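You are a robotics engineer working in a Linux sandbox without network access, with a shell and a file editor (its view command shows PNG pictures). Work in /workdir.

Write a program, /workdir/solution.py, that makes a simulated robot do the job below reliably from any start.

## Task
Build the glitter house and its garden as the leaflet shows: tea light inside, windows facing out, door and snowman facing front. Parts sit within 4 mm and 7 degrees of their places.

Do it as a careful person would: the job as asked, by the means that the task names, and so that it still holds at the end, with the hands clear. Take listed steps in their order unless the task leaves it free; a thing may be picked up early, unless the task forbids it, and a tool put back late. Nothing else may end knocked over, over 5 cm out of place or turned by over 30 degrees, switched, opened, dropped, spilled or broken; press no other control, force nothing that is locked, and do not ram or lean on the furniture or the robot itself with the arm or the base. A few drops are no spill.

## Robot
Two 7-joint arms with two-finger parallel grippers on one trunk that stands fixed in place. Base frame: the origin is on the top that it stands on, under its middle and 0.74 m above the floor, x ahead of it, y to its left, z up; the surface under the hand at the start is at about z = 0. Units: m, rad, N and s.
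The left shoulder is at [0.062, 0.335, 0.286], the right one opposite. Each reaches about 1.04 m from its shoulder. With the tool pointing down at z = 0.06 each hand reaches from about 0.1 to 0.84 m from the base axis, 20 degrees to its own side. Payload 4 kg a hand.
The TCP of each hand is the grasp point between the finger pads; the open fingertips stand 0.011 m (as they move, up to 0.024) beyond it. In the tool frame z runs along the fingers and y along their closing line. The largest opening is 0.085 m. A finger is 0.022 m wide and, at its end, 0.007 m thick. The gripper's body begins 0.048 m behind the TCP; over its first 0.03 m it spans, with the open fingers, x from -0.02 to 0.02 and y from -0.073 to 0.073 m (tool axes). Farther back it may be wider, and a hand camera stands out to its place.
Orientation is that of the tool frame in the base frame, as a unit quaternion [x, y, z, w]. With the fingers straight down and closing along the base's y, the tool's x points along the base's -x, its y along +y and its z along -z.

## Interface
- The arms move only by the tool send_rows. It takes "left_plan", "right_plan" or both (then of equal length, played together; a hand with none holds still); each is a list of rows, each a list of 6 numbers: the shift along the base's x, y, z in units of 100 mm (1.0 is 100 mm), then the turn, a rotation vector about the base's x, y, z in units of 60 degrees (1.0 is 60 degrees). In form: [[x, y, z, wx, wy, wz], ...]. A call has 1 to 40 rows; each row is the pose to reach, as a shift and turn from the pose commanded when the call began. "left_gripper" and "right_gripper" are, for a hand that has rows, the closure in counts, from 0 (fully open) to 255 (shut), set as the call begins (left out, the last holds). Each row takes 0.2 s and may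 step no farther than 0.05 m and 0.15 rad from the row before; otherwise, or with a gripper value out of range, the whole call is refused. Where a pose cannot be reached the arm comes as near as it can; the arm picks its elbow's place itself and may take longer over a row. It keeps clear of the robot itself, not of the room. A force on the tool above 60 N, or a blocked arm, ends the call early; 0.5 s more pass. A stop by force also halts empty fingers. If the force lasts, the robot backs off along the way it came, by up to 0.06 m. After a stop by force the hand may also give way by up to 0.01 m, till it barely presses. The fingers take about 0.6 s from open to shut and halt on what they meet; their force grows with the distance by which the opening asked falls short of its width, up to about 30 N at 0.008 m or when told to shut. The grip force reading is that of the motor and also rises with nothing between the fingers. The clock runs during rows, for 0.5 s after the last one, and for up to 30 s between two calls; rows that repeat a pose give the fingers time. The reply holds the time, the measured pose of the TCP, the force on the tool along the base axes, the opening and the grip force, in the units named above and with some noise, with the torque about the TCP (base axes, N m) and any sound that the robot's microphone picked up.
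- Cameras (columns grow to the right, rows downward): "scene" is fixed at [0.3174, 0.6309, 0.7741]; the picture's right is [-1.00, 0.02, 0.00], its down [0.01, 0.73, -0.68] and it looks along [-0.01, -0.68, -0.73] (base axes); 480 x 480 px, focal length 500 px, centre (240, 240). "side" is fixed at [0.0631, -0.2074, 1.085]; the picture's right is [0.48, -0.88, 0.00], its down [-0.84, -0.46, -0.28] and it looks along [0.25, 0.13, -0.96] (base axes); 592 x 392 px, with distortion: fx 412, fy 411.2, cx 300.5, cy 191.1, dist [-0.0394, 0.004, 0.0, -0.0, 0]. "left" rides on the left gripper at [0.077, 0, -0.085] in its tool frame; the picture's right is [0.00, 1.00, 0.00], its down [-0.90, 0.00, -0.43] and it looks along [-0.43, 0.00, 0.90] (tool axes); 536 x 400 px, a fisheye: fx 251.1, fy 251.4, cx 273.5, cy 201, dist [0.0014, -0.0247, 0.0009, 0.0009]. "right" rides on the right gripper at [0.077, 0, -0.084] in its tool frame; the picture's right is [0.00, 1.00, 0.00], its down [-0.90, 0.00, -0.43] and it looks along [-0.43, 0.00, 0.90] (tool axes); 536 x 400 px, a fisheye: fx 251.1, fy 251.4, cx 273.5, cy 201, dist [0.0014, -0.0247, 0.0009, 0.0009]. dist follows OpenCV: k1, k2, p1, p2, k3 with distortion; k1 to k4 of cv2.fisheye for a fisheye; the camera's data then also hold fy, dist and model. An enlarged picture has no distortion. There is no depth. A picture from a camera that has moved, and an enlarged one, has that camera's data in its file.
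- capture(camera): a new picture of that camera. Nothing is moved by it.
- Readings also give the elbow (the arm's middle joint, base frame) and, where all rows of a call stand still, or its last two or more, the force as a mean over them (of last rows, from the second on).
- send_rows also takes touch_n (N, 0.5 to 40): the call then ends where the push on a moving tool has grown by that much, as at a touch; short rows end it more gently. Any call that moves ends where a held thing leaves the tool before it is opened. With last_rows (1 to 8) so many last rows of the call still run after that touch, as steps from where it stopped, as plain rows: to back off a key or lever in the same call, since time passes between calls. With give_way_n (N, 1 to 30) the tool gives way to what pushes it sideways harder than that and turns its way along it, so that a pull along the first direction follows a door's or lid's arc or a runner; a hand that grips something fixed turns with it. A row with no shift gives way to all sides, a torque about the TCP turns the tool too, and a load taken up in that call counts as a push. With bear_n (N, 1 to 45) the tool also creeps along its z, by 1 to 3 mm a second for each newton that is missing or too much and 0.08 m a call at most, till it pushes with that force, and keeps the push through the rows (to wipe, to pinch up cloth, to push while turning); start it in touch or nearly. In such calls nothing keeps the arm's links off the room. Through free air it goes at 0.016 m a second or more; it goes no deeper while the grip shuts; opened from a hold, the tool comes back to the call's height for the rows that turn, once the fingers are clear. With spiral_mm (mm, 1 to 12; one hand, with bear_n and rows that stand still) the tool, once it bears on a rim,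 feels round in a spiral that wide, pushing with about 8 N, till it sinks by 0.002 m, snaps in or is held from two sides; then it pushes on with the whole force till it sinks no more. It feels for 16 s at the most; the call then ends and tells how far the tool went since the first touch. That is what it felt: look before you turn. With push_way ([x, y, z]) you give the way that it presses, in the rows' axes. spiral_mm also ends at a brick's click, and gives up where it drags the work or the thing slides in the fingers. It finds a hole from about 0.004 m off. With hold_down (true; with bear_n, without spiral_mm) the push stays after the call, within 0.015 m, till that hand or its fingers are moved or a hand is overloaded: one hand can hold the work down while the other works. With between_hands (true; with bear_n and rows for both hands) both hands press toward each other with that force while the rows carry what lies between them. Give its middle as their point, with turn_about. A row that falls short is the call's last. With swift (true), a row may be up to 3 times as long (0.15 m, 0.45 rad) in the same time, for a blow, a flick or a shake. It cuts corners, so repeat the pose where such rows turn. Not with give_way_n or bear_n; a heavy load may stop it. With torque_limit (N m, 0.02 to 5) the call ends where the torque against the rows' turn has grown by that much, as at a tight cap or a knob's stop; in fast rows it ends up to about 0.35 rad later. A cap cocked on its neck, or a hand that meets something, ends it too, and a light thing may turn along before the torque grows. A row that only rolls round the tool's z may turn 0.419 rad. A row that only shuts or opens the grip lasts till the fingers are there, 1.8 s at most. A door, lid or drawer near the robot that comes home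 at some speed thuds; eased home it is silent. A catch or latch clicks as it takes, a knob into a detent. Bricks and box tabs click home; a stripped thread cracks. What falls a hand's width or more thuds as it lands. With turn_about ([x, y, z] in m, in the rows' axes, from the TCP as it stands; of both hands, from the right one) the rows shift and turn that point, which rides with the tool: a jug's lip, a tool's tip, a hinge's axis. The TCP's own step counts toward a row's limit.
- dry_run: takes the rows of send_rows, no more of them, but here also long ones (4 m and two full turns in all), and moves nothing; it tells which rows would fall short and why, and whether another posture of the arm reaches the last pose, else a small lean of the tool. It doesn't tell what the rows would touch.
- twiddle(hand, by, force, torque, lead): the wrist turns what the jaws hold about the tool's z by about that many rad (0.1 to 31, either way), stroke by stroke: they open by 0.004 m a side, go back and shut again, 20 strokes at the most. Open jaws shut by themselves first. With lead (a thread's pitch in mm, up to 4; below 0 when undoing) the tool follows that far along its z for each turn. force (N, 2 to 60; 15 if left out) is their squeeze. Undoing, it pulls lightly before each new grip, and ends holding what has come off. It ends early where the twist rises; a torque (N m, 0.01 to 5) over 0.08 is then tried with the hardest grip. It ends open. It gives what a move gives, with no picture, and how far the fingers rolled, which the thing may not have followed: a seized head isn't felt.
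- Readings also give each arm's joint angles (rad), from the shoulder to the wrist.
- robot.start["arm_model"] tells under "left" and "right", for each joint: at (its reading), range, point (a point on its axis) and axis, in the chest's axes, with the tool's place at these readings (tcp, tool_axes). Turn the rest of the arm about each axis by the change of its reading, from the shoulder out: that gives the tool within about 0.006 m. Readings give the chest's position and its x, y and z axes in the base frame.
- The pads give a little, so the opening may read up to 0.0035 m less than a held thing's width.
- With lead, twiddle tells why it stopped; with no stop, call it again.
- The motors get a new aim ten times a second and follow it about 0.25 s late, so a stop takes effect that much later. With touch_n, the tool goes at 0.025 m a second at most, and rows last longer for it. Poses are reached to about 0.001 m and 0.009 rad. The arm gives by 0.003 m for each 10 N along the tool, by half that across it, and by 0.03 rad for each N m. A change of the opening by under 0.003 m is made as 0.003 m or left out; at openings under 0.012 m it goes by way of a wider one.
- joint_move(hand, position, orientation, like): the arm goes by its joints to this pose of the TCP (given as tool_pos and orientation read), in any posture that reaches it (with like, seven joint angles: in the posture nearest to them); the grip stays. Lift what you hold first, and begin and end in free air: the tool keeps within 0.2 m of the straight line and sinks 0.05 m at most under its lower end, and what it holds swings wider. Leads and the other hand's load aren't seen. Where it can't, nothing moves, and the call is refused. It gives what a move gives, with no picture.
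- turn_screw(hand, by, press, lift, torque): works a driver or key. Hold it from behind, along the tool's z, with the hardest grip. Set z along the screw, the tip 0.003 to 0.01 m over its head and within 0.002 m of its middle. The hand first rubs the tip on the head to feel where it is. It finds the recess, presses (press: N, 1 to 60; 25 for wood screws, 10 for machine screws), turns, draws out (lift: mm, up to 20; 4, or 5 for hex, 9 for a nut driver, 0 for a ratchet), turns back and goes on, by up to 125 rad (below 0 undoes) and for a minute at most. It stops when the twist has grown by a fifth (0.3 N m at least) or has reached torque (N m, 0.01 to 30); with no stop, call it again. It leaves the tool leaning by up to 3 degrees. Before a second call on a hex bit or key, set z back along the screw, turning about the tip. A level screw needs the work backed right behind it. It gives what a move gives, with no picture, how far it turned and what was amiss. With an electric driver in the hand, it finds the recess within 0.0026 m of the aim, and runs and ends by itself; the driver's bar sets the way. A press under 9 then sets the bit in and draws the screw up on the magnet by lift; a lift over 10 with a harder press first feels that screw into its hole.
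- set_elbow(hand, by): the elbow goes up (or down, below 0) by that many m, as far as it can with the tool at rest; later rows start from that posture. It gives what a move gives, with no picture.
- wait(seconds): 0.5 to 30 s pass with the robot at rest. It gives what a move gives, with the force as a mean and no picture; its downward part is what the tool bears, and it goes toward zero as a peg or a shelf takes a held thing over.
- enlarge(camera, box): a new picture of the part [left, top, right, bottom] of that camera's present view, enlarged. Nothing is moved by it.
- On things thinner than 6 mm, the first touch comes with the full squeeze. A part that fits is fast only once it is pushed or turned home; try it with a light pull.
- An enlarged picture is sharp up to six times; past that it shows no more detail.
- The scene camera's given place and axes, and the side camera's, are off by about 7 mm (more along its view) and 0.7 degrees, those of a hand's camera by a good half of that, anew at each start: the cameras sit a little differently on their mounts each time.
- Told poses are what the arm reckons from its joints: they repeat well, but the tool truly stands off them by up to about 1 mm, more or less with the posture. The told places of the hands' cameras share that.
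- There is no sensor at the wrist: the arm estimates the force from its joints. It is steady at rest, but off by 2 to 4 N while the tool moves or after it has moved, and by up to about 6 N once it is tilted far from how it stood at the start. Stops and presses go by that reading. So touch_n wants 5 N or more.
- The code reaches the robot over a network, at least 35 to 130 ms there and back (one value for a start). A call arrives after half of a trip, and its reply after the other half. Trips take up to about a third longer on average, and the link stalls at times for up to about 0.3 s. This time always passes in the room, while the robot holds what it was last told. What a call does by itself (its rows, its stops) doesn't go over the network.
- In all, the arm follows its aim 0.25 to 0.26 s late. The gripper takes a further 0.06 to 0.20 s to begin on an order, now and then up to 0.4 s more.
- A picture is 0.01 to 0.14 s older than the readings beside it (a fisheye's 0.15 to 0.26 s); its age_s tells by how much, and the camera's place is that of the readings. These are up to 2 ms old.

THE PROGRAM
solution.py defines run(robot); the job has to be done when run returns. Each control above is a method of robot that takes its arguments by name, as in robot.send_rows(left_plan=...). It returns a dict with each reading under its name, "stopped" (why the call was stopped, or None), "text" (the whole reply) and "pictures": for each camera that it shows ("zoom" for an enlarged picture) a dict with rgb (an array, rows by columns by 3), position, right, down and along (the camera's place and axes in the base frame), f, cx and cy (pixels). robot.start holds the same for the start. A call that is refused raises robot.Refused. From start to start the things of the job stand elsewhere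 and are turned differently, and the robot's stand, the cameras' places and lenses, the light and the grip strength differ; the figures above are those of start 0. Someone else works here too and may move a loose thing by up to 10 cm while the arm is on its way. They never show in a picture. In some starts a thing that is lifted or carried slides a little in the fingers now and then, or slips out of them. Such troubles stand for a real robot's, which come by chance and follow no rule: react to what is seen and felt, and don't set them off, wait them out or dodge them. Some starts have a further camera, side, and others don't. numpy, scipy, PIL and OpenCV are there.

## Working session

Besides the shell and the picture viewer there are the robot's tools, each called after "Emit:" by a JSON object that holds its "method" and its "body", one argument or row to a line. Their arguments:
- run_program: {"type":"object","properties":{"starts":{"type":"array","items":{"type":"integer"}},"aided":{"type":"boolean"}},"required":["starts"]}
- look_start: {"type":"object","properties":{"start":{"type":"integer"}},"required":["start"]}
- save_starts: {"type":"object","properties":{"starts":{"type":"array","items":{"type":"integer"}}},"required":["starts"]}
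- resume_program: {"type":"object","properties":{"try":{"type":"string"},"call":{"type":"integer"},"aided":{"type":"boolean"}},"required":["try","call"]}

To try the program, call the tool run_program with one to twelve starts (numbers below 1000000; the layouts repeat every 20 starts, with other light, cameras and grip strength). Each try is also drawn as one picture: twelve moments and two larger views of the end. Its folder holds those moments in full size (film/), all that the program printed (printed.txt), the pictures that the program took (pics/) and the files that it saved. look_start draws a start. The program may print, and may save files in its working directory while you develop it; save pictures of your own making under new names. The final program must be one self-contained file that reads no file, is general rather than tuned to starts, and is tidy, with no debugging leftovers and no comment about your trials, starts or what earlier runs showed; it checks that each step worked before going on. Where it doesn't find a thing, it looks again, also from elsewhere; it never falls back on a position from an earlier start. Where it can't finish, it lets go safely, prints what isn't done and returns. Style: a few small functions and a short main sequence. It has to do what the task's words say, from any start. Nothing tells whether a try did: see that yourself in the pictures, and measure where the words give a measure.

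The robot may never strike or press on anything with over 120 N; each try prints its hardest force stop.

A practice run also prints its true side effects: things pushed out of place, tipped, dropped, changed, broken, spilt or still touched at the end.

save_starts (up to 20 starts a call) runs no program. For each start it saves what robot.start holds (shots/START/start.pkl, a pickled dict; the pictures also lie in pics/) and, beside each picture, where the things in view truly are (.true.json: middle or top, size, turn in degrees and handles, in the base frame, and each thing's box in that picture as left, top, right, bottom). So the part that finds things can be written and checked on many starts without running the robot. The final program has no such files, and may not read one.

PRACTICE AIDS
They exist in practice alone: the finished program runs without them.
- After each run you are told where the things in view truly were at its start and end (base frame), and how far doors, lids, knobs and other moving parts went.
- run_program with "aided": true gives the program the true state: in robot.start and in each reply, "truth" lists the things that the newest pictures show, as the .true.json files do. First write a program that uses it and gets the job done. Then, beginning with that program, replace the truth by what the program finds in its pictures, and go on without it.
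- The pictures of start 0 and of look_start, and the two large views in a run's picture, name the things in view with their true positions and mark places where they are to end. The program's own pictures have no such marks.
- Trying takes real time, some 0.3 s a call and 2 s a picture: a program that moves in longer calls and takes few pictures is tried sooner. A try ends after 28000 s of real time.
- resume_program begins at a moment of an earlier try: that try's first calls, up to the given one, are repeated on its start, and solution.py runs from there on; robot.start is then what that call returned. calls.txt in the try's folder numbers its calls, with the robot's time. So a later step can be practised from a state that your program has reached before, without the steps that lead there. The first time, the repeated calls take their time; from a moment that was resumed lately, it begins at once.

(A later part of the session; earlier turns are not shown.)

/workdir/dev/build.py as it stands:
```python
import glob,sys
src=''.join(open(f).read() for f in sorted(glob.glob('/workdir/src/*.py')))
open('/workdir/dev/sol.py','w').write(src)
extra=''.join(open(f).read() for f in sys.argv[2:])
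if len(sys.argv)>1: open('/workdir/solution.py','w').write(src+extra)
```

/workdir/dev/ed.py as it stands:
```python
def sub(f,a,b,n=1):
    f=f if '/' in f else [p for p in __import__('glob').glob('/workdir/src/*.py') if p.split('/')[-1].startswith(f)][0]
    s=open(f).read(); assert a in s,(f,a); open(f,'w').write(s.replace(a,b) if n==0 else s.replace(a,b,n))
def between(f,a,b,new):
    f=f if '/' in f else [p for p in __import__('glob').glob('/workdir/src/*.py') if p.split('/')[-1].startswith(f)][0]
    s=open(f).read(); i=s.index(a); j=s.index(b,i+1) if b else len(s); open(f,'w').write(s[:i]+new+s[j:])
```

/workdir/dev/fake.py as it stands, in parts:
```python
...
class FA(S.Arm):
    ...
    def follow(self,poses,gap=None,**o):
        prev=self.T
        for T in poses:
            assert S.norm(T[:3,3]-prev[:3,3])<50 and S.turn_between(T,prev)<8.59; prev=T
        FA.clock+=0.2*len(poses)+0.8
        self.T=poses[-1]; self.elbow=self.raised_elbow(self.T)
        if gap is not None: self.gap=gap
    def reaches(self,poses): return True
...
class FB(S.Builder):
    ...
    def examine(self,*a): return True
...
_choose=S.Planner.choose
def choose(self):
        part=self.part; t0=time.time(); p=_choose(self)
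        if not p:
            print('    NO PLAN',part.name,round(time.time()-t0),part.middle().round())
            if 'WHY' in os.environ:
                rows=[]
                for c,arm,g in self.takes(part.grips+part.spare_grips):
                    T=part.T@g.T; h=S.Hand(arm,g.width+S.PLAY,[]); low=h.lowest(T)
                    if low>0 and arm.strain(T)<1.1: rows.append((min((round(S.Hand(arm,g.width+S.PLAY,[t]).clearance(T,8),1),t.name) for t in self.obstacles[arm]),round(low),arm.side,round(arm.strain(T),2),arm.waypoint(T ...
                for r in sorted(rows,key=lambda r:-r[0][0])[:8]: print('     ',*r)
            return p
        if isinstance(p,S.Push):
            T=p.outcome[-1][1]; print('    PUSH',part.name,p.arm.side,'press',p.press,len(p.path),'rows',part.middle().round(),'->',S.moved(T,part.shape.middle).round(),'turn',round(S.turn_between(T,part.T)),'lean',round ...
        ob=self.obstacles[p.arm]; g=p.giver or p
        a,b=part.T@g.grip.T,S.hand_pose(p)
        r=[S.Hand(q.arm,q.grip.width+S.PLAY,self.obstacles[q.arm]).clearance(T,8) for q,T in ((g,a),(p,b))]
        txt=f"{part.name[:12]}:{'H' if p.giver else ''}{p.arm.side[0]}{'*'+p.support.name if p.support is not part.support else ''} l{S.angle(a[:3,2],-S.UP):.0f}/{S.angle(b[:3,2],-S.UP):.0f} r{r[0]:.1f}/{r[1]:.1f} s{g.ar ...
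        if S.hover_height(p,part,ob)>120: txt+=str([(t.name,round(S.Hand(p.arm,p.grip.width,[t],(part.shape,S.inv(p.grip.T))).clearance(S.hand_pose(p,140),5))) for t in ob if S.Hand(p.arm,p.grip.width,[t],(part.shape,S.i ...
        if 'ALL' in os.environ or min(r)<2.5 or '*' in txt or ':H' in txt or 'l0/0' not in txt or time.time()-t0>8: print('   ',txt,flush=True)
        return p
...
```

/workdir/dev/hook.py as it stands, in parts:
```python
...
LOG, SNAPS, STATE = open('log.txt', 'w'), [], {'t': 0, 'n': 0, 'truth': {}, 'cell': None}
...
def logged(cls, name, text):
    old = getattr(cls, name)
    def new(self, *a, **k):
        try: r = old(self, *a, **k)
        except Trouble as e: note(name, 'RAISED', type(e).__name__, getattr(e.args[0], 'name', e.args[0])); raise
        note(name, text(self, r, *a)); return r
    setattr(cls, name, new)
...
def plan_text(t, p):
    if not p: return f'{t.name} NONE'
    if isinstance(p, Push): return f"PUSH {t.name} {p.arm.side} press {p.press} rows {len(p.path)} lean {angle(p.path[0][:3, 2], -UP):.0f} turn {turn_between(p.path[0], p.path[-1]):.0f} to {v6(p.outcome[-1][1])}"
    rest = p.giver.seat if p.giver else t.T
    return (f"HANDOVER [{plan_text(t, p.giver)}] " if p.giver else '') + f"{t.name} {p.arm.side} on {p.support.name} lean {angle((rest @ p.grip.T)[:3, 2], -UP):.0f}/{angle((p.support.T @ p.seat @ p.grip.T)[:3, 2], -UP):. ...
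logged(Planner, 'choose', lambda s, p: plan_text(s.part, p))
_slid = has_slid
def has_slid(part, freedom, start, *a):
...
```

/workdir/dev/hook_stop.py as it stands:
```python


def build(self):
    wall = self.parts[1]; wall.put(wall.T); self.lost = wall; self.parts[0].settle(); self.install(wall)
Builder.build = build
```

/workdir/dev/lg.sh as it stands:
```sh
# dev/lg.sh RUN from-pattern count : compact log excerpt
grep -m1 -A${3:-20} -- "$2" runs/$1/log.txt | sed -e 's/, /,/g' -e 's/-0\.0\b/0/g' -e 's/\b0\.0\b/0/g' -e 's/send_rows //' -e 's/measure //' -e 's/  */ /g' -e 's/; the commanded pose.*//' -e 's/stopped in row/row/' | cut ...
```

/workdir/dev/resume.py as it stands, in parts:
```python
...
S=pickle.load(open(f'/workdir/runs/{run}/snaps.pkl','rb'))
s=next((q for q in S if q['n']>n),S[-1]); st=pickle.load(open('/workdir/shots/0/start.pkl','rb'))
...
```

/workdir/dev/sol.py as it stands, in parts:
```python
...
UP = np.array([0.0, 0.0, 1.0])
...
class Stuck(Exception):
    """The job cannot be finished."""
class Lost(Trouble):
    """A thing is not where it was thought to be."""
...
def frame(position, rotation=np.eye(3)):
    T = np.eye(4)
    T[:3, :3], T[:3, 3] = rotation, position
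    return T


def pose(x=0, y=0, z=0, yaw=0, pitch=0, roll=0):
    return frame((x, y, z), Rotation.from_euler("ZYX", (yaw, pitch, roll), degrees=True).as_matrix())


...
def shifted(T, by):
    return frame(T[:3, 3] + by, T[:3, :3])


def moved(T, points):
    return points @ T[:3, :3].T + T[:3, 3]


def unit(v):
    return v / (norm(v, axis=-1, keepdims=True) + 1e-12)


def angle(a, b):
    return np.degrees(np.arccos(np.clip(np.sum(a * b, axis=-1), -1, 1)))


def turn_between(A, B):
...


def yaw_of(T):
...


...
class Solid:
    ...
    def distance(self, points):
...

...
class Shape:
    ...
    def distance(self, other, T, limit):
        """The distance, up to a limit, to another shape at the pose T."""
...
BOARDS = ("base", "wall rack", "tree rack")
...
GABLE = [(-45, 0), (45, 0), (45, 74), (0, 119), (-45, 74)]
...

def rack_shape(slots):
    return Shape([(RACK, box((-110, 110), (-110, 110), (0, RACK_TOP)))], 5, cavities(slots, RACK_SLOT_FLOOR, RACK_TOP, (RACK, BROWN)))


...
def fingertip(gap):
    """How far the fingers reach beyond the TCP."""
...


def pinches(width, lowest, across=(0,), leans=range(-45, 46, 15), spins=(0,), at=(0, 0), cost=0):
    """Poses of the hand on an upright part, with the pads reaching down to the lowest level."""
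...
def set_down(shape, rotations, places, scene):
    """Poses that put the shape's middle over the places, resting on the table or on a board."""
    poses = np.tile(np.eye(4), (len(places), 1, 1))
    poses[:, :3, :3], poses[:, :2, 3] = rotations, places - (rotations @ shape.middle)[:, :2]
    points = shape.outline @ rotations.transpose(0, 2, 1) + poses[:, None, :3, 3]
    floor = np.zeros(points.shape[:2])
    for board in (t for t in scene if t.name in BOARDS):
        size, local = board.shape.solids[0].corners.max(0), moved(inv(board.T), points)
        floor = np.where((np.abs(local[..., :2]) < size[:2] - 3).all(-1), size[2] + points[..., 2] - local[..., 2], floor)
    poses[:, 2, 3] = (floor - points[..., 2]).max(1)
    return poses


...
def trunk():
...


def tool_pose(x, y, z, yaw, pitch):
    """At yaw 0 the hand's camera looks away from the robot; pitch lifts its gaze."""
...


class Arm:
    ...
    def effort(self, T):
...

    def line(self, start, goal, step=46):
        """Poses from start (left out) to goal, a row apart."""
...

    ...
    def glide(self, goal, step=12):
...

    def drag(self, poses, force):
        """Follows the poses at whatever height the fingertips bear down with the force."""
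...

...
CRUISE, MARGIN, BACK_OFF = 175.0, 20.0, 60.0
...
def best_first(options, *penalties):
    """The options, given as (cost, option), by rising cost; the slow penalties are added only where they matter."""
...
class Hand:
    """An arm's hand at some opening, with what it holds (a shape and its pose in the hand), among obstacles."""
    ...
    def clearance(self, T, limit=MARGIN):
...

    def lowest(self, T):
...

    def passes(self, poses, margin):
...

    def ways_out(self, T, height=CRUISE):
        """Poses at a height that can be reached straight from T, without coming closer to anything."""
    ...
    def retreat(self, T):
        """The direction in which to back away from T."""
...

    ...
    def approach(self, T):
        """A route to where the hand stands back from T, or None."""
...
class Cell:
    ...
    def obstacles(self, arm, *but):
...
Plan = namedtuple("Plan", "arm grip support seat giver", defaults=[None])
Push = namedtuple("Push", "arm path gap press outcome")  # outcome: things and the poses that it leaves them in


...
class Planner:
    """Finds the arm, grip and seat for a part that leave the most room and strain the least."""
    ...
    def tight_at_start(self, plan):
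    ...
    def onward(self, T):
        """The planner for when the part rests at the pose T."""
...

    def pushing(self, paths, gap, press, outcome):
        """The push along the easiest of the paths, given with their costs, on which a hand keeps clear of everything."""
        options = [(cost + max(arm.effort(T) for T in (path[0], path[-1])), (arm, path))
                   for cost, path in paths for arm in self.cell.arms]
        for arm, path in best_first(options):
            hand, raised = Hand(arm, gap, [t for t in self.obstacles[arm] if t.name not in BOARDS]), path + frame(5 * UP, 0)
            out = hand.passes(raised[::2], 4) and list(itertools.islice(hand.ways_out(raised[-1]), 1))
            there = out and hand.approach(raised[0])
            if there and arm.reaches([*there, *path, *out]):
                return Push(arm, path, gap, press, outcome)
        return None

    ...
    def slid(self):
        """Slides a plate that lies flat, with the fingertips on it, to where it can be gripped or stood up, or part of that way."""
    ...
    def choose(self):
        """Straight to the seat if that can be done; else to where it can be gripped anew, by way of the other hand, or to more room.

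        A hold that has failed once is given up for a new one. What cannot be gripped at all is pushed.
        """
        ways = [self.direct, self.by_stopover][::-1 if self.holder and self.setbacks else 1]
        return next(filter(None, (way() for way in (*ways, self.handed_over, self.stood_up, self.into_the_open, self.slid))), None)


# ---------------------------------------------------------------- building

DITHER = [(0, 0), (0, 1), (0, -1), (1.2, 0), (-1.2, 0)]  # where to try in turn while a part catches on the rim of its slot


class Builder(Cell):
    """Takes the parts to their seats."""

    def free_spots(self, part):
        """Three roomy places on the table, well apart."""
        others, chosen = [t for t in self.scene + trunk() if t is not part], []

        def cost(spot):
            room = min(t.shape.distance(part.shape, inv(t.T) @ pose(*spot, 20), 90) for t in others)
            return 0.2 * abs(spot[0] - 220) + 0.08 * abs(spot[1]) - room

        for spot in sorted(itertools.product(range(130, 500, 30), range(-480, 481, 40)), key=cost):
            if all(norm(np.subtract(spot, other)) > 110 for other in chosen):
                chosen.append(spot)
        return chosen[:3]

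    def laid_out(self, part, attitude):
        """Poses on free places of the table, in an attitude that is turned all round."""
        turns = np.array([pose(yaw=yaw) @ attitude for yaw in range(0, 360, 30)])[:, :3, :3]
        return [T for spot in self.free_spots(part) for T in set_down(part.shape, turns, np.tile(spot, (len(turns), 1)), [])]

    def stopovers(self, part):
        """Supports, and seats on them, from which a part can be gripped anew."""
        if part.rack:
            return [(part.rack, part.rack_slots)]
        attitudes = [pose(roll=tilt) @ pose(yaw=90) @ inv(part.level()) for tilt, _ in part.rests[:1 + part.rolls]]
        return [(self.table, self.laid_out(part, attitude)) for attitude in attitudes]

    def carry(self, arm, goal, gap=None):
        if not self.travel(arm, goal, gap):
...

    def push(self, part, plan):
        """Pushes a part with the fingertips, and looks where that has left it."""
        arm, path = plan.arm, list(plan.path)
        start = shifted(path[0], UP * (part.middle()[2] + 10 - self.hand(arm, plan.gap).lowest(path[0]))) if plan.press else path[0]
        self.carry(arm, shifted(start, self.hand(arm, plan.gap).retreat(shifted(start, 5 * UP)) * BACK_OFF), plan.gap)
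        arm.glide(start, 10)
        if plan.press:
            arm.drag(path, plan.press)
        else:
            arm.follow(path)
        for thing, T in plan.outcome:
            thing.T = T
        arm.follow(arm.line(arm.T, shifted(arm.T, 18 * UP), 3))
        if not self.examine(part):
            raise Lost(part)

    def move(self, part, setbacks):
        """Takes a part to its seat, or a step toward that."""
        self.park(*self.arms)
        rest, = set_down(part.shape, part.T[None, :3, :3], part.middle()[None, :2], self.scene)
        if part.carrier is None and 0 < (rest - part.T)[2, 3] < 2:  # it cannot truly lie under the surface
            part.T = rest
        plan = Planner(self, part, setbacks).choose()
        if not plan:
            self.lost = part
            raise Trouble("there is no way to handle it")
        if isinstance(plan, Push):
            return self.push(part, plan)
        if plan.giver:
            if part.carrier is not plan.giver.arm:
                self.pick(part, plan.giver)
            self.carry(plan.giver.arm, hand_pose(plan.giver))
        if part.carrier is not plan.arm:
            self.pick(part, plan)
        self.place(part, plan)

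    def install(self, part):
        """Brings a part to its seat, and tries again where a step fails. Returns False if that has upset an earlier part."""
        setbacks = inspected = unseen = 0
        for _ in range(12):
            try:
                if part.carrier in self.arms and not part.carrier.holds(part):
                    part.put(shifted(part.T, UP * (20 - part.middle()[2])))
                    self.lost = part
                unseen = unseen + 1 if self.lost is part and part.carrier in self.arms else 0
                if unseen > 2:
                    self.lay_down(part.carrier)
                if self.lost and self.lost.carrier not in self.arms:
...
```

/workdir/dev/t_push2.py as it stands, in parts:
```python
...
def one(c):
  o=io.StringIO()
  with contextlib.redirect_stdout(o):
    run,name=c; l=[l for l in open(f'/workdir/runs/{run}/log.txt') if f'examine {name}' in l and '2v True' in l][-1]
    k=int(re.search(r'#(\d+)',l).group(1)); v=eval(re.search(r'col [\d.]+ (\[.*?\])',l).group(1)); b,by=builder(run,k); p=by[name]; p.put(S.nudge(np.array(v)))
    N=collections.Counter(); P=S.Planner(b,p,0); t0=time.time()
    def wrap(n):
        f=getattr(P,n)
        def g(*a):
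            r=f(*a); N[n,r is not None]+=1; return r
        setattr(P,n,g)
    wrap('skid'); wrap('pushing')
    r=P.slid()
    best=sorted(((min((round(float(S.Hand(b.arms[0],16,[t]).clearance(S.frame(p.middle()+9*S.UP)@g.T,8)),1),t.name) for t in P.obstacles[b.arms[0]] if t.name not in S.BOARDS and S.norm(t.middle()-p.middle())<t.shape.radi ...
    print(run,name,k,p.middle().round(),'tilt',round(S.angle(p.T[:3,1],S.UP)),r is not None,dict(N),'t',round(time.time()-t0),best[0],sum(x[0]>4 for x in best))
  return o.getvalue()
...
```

```bash
cd /workdir; bash dev/lg.sh 044_start205 "choose" 60 190
```

```text
 162 385.8 choose PUSH back wall left press 14 rows 30 lean 0 turn 8 to [463.7,322.3,1.5,-69.2,69.4,-69.4]
 166 398.9 SHORT [ 2.3 -0.4 -8. ] 0.6 [-14. 42. -22. 108. 26. 35. -24.] 7
 167 406.7 SHORT [ 4.6 0.2 -13.2] 0.4 [-11. 45. -18. 102. 22. 36. -29.] 33
 168 407.9 left gap 49.5 0.2 F [-0.2,-0.6,2.5] z 21.1 row 4 (left hand): the held thing left the tool
 172 413.7 fit_closely #3 examine back wall 0.26 1v False col 0.20 [468.0,362.4,40.8,78.2,-44.4,127.9] true[-34.9,-5.9,-48.6] y-96.0/173 t102/68.6
 175 420.4 fit_closely #4 examine back wall 0.28 2v False col 0.37 [454.4,318.8,28.5,-30.5,59.7,-39.1] true[-35.4,-5.5,-39.2] y-96.0/-65 t102/65.5
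 182 435.1 spot #5 back wall 0.66 [415.1,324.3,25.3,-75.8,81.9,-70.2]
 185 454.1 fit_closely #6 examine back wall 0.9 1v True col 0.79 [415.2,324.7,25.5,-75.8,82.6,-68.4] true[0,-0.1,0.9] y-96.0/-96 t102/102.1
 188 466.5 fit_closely #7 examine back wall 0.95 2v True col 0.77 [414.8,324.3,26.4,-75.7,82.7,-68.3] true[0.4,0.2,0] y-96.0/-96 t102/102.1
 188 466.5 find_again back wall
 192 480.7 choose PUSH back wall left press 14 rows 18 lean 0 turn 6 to [463.7,322.3,1.5,-69.2,69.4,-69.4]
 196 493.6 SHORT [ 0.7 -0.5 -7.1] 0.2 [-12. 39. -19. 112. 23. 32. -23.] 7
 197 498.4 SHORT [ 8.6 1.8 -17.7] 1.1 [-10. 45. -16. 102. 21. 35. -25.] 21
 198 500.6 SHORT [-9.3 -1.9 -8.4] 1.2 [-10. 44. -17. 102. 20. 37. -25.] 8
 201 505.1 fit_closely #8 examine back wall 0.19 1v False col 0.39 [458.9,313.9,26.3,-33.9,50.9,-32.3] true[-32.6,-9.0,-41.9] y-94.0/-53 t102/60.2
 204 513.0 fit_closely #9 examine back wall 0.21 2v False col 0.36 [492.9,283.0,21.9,-34.2,25.3,27.0] true[-32.0,-0.9,-52.0] y-94.0/20 t102/42.1
 211 529.4 spot #10 back wall 0.64 [417.8,325.2,23.3,-74.7,80.9,-68.5]
 214 548.4 fit_closely #11 examine back wall 0.9 1v True col 0.80 [418.1,324.6,25.1,-76.4,80.8,-66.8] true[-0.2,-1.3,1.1] y-94.0/-94 t102/101.8
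 217 561.0 fit_closely #12 examine back wall 0.96 2v True col 0.72 [418.1,323.6,25.9,-76.2,80.9,-66.6] true[-0.2,-0.3,0.3] y-94.0/-94 t102/101.8
 217 561.0 find_again back wall
 229 592.0 #13 inspect base 0.93 d[-0.5,0.8,0,0,0,0] true[0.6,-0.3,-0.6] y-99.0/-99 t0/0
 229 592.0 #13 inspect tea light 0.86 d[0.5,0,-0.9,-0.6,0.5,0] true[0.9,-0.7,1.6] y151.0/-99 t0/0.7
 229 592.0 inspect False
 234 601.6 choose PUSH back wall left press 14 rows 14 lean 0 turn 4 to [463.7,322.3,1.5,-69.2,69.4,-69.4]
 238 614.1 SHORT [ 0.8 -0.1 -7.2] 0.2 [-10. 39. -17. 111. 20. 32. -20.] 7
 239 618.1 SHORT [ 6.4 0.5 -16.5] 1.1 [ -9. 45. -15. 102. 19. 34. -21.] 17
 240 620.3 SHORT [-6.6 0. -7. ] 1.0 [ -9. 43. -15. 102. 18. 37. -21.] 8
 243 624.4 fit_closely #14 examine back wall 0.23 1v False col 0.41 [488.7,291.6,26.9,-20.4,33.8,25.0] true[-39.6,3.3,-59.0] y-92.0/21 t102/39.1
 246 631.1 fit_closely #15 examine back wall 0.16 2v False col 0.40 [487.8,341.0,95.0,-48.7,152.2,-51.5] true[-33.6,9.2,-33.9] y-92.0/-144 t102/142.3
 253 645.6 spot #16 back wall 0.64 [418.3,322.6,24.1,-76.4,79.3,-64.6]
 256 662.5 fit_closely #17 examine back wall 0.91 1v True col 0.81 [418.3,323.6,24.8,-77.0,79.3,-65.4] true[-0.5,-0.3,1.2] y-92.0/-92 t102/101.7
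 259 674.8 fit_closely #18 examine back wall 0.94 2v True col 0.77 [417.9,323.3,25.1,-76.8,79.4,-65.1] true[-0.1,0,0.9] y-92.0/-92 t102/101.7
 259 674.8 find_again back wall
 263 687.5 choose PUSH back wall left press 14 rows 14 lean 0 turn 2 to [463.7,322.3,1.5,-69.2,69.4,-69.4]
 267 699.8 SHORT [-0.1 -0.5 -6.8] 0.2 [ -9. 39. -15. 112. 18. 32. -18.] 7
 268 703.8 SHORT [ 5.9 -0.3 -16.8] 0.9 [ -8. 45. -14. 102. 17. 34. -18.] 17
 269 706.0 SHORT [-6.1 0.2 -6.5] 0.8 [ -9. 43. -14. 102. 16. 36. -17.] 8
 272 709.7 fit_closely #19 examine back wall 0.21 1v False col 0.21 [461.4,328.1,21.5,-56.7,39.3,-124.4] true[-31.6,4.1,-41.9] y-91.0/-125 t102/54.6
 275 716.6 fit_closely #20 examine back wall 0.21 2v False col 0.34 [470.5,310.1,13.6,-33.6,32.7,-34.2] true[-31.4,-9.0,-40.9] y-91.0/-44 t102/46.1
 282 731.9 spot #21 back wall 0.65 [418.2,322.3,24.6,-77.7,77.4,-65.7]
 285 750.6 fit_closely #22 examine back wall 0.87 1v True col 0.81 [418.4,323.5,24.4,-77.3,78.8,-64.7] true[0.3,-1.0,1.6] y-91.0/-91 t102/101.7
 288 764.0 fit_closely #23 examine back wall 0.93 2v True col 0.78 [418.2,322.8,25.7,-77.2,78.8,-64.5] true[0.5,-0.3,0.4] y-91.0/-91 t102/101.7
 288 764.0 find_again back wall
 300 794.2 #24 inspect base 0.93 d[0.3,0,0,0,0,0] true[0.7,0,-0.6] y-99.0/-99 t0/0
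 300 794.2 #24 inspect tea light 0.87 d[0.6,0.1,-0.9,-0.5,0.3,0] true[1.0,-0.4,1.6] y151.0/-99 t0/0.6
 300 794.2 inspect False
 305 804.1 choose PUSH back wall left press 14 rows 14 lean 0 turn 1 to [463.6,294.8,1.5,-69.2,69.4,-69.4]
 309 815.4 SHORT [ 0. 0.2 -5.2] 0.5 [ -3. 38. -6. 111. 6. 32. -67.] 7
 310 819.4 SHORT [ 1.7 1. -7.5] 0.3 [ 2. 42. -4. 102. 5. 36. -70.] 17
 311 821.6 SHORT [-1.7 -1.6 -6.6] 0.4 [ 1. 41. -4. 103. 5. 36. -70.] 8
 314 825.7 fit_closely #25 examine back wall 0.17 1v False col 0.12 [479.1,344.2,77.8,-35.0,141.6,-65.1] true[-18.7,6.0,-29.1] y-91.0/-149 t100/128.1
 318 834.5 fit_closely #26 examine back wall 0.18 2v False col 0.12 [465.2,339.6,16.1,-56.2,107.7,-100.4] true[-17.7,15.2,4.5] y-91.0/-134 t100/98.3
 325 847.2 spot #27 back wall 0.71 [429.9,315.0,20.5,-75.5,76.0,-65.6]
 328 867.0 fit_closely #28 examine back wall 0.93 1v True col 0.74 [429.2,315.0,22.2,-76.2,77.6,-65.4] true[1.3,-0.5,0.2] y-91.0/-91 t100/100.1
 331 880.2 fit_closely #29 examine back wall 0.94 2v True col 0.75 [429.6,315.2,22.2,-76.4,77.9,-65.3] true[0.9,-0.7,0.5] y-91.0/-91 t100/100.4
 331 880.2 find_again back wall
 336 901.5 choose PUSH back wall left press 14 rows 13 lean 0 turn 1 to [463.7,349.8,1.5,-69.2,69.4,-69.4]
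 340 916.0 SHORT [ 1. -0.4 -7.1] 0.2 [-10. 41. -18. 109. 21. 34. -21.] 7
 341 919.8 SHORT [ 1.1 -1.4 -6.9] 0.7 [-15. 44. -18. 102. 20. 37. -16.] 16
 342 922.0 SHORT [-1.5 1.3 -5.7] 0.6 [-14. 43. -18. 102. 20. 39. -16.] 8
 345 926.4 fit_closely #30 examine back wall 0.2 1v False col 0.28 [492.3,306.2,3.3,-38.8,10.2,-20.6] true[-18.7,-24.7,-37.0] y-91.0/-22 t100/39.9
```

```bash
cd /workdir/dev; cat > _e.py <<'E'
from ed import *
between('g','    def pushing(self','    def choose(','')
sub('g','''Push = namedtuple("Push", "arm path gap press outcome")  # outcome: things and the poses that it leaves them in
''','')
between('g','        A hold that has failed once',None,'''        A hold that has failed once is given up for a new one.
        """
        ways = [self.direct, self.by_stopover][::-1 if self.holder and self.setbacks else 1] + [self.handed_over, self.into_the_open]
        return next(filter(None, (way() for way in ways)), None)


# ---------------------------------------------------------------- pushing a fallen plate

Push = namedtuple("Push", "arm path gap force outcome")  # force: N to bear down with; outcome: things and their poses after it
SHIFTS = [far * pose(yaw=yaw)[:3, 0] for far in (25, 50, 80, 120, 160) for yaw in range(0, 360, 20)]


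def board_size(board):
    """Half its length and width, and its height."""
    return board.shape.solids[0].corners.max(0)


class Pusher(Planner):
    """Finds a push with the fingertips after which a plate that lies about flat is nearer to being gripped."""

    def pushing(self, paths, gap, force, outcome):
        """The push along the easiest of the paths, given with their costs, on which a hand keeps clear of everything."""
        options = [(cost + max(arm.effort(path[0]), arm.effort(path[-1])), (arm, path)) for cost, path in paths for arm in self.cell.arms]
        for arm, path in best_first(options):
            hand, raised = Hand(arm, gap, [t for t in self.obstacles[arm] if t.name not in BOARDS]), pose(z=5) @ path
            out = hand.passes(raised[::2], 4) and list(itertools.islice(hand.ways_out(raised[-1]), 1))
            there = out and hand.approach(raised[0])
            if there and arm.reaches([*there, *path, *out]):
                return Push(arm, list(path), gap, force, outcome)
        return None

    def docks(self):
        """Pairs of a board and a pose on the table, at one of its sides, that has the board behind it."""
        for board, yaw in itertools.product((self.cell.base, *self.cell.racks), range(0, 360, 90)):
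            length, depth, _ = np.abs(moved(pose(yaw=yaw), board_size(board)))
            for x in np.linspace(55 - length, length - 55, 5):
                yield board, pose(*board.T[:2, 3], 0, yaw_of(board.T) + yaw) @ pose(x, -depth)

    def stood_up(self):
        """Tips up a gable that lies with its foot toward a board. Its peak rests against the fingers, and the board gives way."""
        part, gap = self.part, 16
        for board, dock in self.docks() if part.too_wide else ():
            (x, y, z), rise = (inv(dock) @ part.T)[:3, 3], 90 - angle(part.T[:3, 2], UP)
            if abs(x) < 22 and -35 < y < 6 and z < 6 and abs(rise) < 12 and angle(unit(part.T[:2, 2]), -dock[:2, 1]) < 6:
                roll = 90 - rise * (rise > 4)
                feet = [pose(x, at, roll=roll) for at in np.arange(y - 16, 5, 5)]
                feet += [pose(x, 5 + 6 * min(2 * s, 1) ** 0.7, -1.6 * s, roll=roll - (roll + 5) * s) for s in np.linspace(0, 1, 36)]
                tips = [moved(dock, moved(foot, (GABLE[3][1] - gap / 2) * UP) + (0, -11, fingertip(gap))) for foot in feet]
                paths = [(0, np.array([tool_pose(*tip, yaw_of(dock) + yaw, 0) for tip in tips])) for yaw in (90, -90)]
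                upright = dock @ feet[-1] @ pose(yaw=180 * (part.T[2, 1] < 0))
                return self.pushing(paths, gap, 0, [(board, shifted(board.T, 11 * dock[:3, 1])), (part, upright)])
        return None

    def skid(self, stations):
        """The part's poses while it slides through stations (x, y and yaw from where it is), or None if something is in its way."""
        part, middle, steps = self.part, self.part.middle(), [np.zeros(3)]
        for a, b in zip([np.zeros(3), *stations], stations):
            for k, step in enumerate(np.linspace(a, b, int(max(norm((b - a)[:2]) / 6, abs(b - a)[2] / 2)) + 2)[1:-1]):
                steps.append(step + 9 * pose(yaw=45 * k)[:3, 0] * (a[2] != b[2]))  # it turns more readily while it circles
            steps.append(b)
        flat = pose(yaw=yaw_of(part.T), roll=90 * np.sign(part.T[2, 1]))
        others = [t for t in self.cell.scene + trunk() if t.name != part.name]
        poses = set_down(part.shape, np.array([pose(yaw=yaw) @ flat for _, _, yaw in steps])[:, :3, :3], (middle + steps)[:, :2], others)

        def room(T):
            return np.array([t.shape.distance(part.shape, inv(t.T) @ shifted(T, 2.5 * UP), 2) for t in others])

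        least = room(poses[0]) - 0.5
        return poses if np.diff(poses[:, 2, 3]).max() < 1 and all((room(T) > least).all() for T in poses[::-3]) else None

    def skids(self, routes):
        routes = sorted(routes, key=lambda route: norm(np.diff([np.zeros(3), *route], axis=0), axis=1).sum())
        return itertools.islice((poses for poses in map(self.skid, routes) if poses is not None), 40)

    def routes_to_docks(self):
        """Stations on ways that take a gable to a board and turn its foot toward that."""
        part = self.part
        for _, dock in self.docks():
            turn = (yaw_of(dock) - yaw_of(part.T) + 180 * (part.T[2, 1] > 0)) % 360 - 180
            before, end = (((dock @ pose(y=y))[:3, 3] - part.middle()) * (1, 1, 0) for y in (-76 - min(19, abs(turn)), -76))
            for via in [before, *SHIFTS[36:72:3]]:
                yield [via, before, before + turn * UP, end + turn * UP]

    def can_be_gripped(self):
        takes = self.takes(self.part.spare_grips)
        return any(cost + self.tight_at_start(Plan(arm, grip, None, None)) < np.inf for cost, arm, grip in takes)

    def dragged(self):
        """Slides the plate, with the fingertips on it, to where it can be gripped or stood up, or a part of that way."""
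        part = self.part
        gap, reach, routes = (50, 0.1, self.routes_to_docks()) if part.too_wide else (16, 0.3, [[shift] for shift in SHIFTS])
        spots = np.array([(0, 0, 0), (1, 0, 0), (-1, 0, 0), UP, -UP]) * reach * np.ptp(part.shape.corners, axis=0) @ part.T[:2, :3].T
        hand = Hand(None, gap, [t for t in self.cell.scene if t is not part and t.name not in BOARDS])
        presses = [grip for at in spots for grip in pinches(gap, 1.5, (0,), (0, -25, 25), range(0, 180, 30), at, norm(at) / 4)
                   if hand.clearance(shifted(grip.T, part.middle() + 5 * UP), 4) >= 4]
        for poses in self.skids(routes) if presses else ():
            if self.onward(poses[-1]).stood_up() if part.too_wide else all(self.onward(T).can_be_gripped() for T in poses[-3::2]):
                middles = poses @ inv(poses[0]) @ frame(moved(poses[0], part.shape.middle))
                unturned = sum(turn_between(T, poses[0]) < 0.1 for T in poses)
                for count in (len(poses), unturned) if 6 < unturned < len(poses) else (len(poses),):
                    push = self.pushing([(grip.cost, middles[:count] @ grip.T) for grip in presses], gap, 14, [(part, poses[count - 1])])
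                    if push:
                        return push
        return None

    def shoved_off(self, board):
        """Shoves the plate by its upper edge off a board on which it lies by half."""
        part, gap, top = self.part, 16, board_size(board)[2] + board.T[2, 3]
        for poses in self.skids([shift] for shift in SHIFTS):
            way = (poses[-1] - poses[0])[:2, 3]
            ahead = pose(*part.middle()[:2], 0, np.degrees(np.arctan2(way[1], way[0])))
            points = moved(inv(ahead) @ part.T, part.shape.cloud)
            x, _, z = min(points[np.abs(points[:, 1]) < 15], key=lambda point: point[0] + point[2])
            if z > 8 and board.shape.distance(part.shape, inv(board.T) @ poses[-1], 6) >= 6:
                tips = np.array([ahead @ pose(at) for at in np.arange(x - 18, x - 8 + norm(way), 5)])
                paths = [(grip.cost, tips @ grip.T) for lowest in (z - 4, min(top + 0.7, z + 1.5))
                         for grip in pinches(gap, lowest, (0,), (0, -15, 15), (0, 90))]
                clear = [(cost, path) for cost, path in paths if Hand(None, gap, [board, part]).clearance(path[0], 0.3) >= 0.3]
                push = self.pushing(clear, gap, 0, [(part, poses[-1])])
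                if push:
                    return push
        return None

    def choose(self):
        part, heights = self.part, moved(self.part.T, self.part.shape.outline)[:, 2]
        if part.carrier or part.grips[0].width > 5 or abs(part.T[2, 1]) < 0.8 or part.middle()[2] > 40:
            return None
        for board in (self.cell.base, *self.cell.racks):
            touches = board.shape.distance(part.shape, inv(board.T) @ part.T, 3) < 3
            if touches and heights.min() + 8 < board_size(board)[2] < heights.max() + 2:
                return self.stood_up() or self.shoved_off(board) or self.dragged()
        return self.stood_up() or self.dragged()
''')
sub('c','size, local = board.shape.solids[0].corners.max(0), moved','size, local = board_size(board), moved')
between('g','def board_size','class Pusher','')
sub('b','def rack_shape','''def board_size(board):
    """Half its length and width, and its height."""
    return board.shape.solids[0].corners.max(0)


def rack_shape''')
sub('h','plan = Planner(self, part, setbacks).choose()','plan = Planner(self, part, setbacks).choose() or Pusher(self, part, setbacks).choose()')
between('h','    def push(self','    def move(','''    def push(self, part, plan):
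        """Pushes a part with the fingertips, and looks where that has left it."""
        arm, start, hand = plan.arm, plan.path[0], self.hand(plan.arm, plan.gap)
        if plan.force:
            start = shifted(start, UP * (part.middle()[2] + 10 - hand.lowest(start)))
        self.carry(arm, shifted(start, hand.retreat(shifted(start, 5 * UP)) * BACK_OFF), plan.gap)
        arm.glide(start, 10)
        if plan.force:
            arm.drag(plan.path, plan.force)
        else:
            arm.follow(plan.path)
        for thing, T in plan.outcome:
            thing.T = T
        arm.follow(arm.line(arm.T, shifted(arm.T, 18 * UP), 3))
        if not self.examine(part):
            raise Lost(part)

''')
sub('h','for _ in range(12):','for _ in range(15):')
sub('./hook.py','p.press','p.force'); sub('./fake.py','p.press','p.force')
sub('./hook.py',"_slid = has_slid","logged(Pusher, 'choose', lambda s, p: plan_text(s.part, p))\n_slid = has_slid")
sub('./fake.py',"p=_choose(self)\n","p=_choose(self) or S.Pusher(self.cell,part,0).choose()\n")
sub('./t_push2.py','P=S.Planner','P=S.Pusher'); sub('./t_push2.py','r=P.slid()','r=P.choose()'); sub('./t_push2.py','r is not None,dict','r and (r.force,len(r.path),r.outcome[-1][1][:3,3].round()),dict')
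E
python3 _e.py; python3 build.py;  OMP_NUM_THREADS=1 timeout 560 python3 t_push2.py 0 1 4 7 8 12; cat >> hook_stop.py <<'E'
_push = Builder.push
def push(self, *a):
    STATE['pushes'] = STATE.get('pushes', 0) + 1
    if STATE['pushes'] > 5: raise Stuck('enough pushes')
    _push(self, *a)
Builder.push = push
E
python3 resume.py 039_start205 "examine back wall .* 2v True" hook_stop.py
```

```text
039_start200 door wall 41 [ 299. -191.   12.] tilt 20 None {('skid', False): 857, ('skid', True): 13} t 16 (8.0, 'back wall') 86
039_start203 back wall 46 [237. 474.   7.] tilt 171 (0, 7, array([288., 462.,   1.])) {('skid', True): 2, ('pushing', False): 1, ('pushing', True): 1} t 0 (8.0, 'door wall') 104
039_start208 back wall 44 [552. 263.   1.] tilt 180 (14, 13, array([561., 266.,   1.])) {('skid', True): 3, ('pushing', False): 3, ('pushing', True): 2} t 1 (8.0, 'door wall') 9
027_start121 back wall 33 [413. 135.  27.] tilt 145 None {('skid', False): 770, ('skid', True): 10, ('pushing', False): 4} t 14 (8.0, 'door wall') 54
027_start138 back wall 20 [398. 256.  11.] tilt 169 None {('skid', False): 862, ('skid', True): 8} t 15 (8.0, 'door wall') 88
027_start139 right teal tree half 83 [ 203. -156.   13.] tilt 32 (0, 13, array([ 229., -192.,   18.])) {('skid', True): 18, ('skid', False): 5, ('pushing', True): 1} t 1 (8.0, 'back wall') 80
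call 143
```

```bash
cd /workdir; wc -l src/*.py solution.py; ls dev | head -80; ls -d */ | head; ls tries 2>/dev/null | tail -5
```

```text
   236 src/a_geometry.py
   285 src/b_models.py
   464 src/c_vision.py
   185 src/d_robot.py
    86 src/e_routes.py
   238 src/f_finding.py
   266 src/g_planning.py
   258 src/h_building.py
  2147 solution.py
  4165 total
_e.py
_t.py
_v.py
all.sh
build.py
catch.py
draw.py
drops.py
dstat.py
e1.py
e2.py
e3.py
ed.py
evalm.py
exam.py
exp1.py
exp2.py
exp3.py
exp4.py
exp5.py
exp6.py
exp7.py
exp_common.py
exstat.py
f_head.py
f_roof.py
fails.py
fake.py
fakeall.sh
fitp.py
hook.py
hook_drop.py
hook_flip.py
hook_flip_ok.py
hook_head.py
hook_knock.py
hook_pinch.py
hook_roof.py
hook_stop.py
hook_turn.py
kit_truth.py
lg.sh
lib0.py
lt.sh
m1.py
m_base.py
mktruth.py
pads.py
pads2.py
plan_at.py
pv.py
r2.py
r3.py
rack_fit.py
rack_fit2.py
rack_rect.py
rect.py
rectb.py
relerr.py
resid.py
resume.py
shares.py
sheet.py
slide_stats.py
snap.py
sol.py
surv.py
t1.py
t2.py
t3.py
t4.py
t5.py
t6.py
t7.py
t8.py
t_calib.py
t_exam.py
t_lost.py
t_moved.py
dev/
pics/
runs/
shots/
src/
start0/
```

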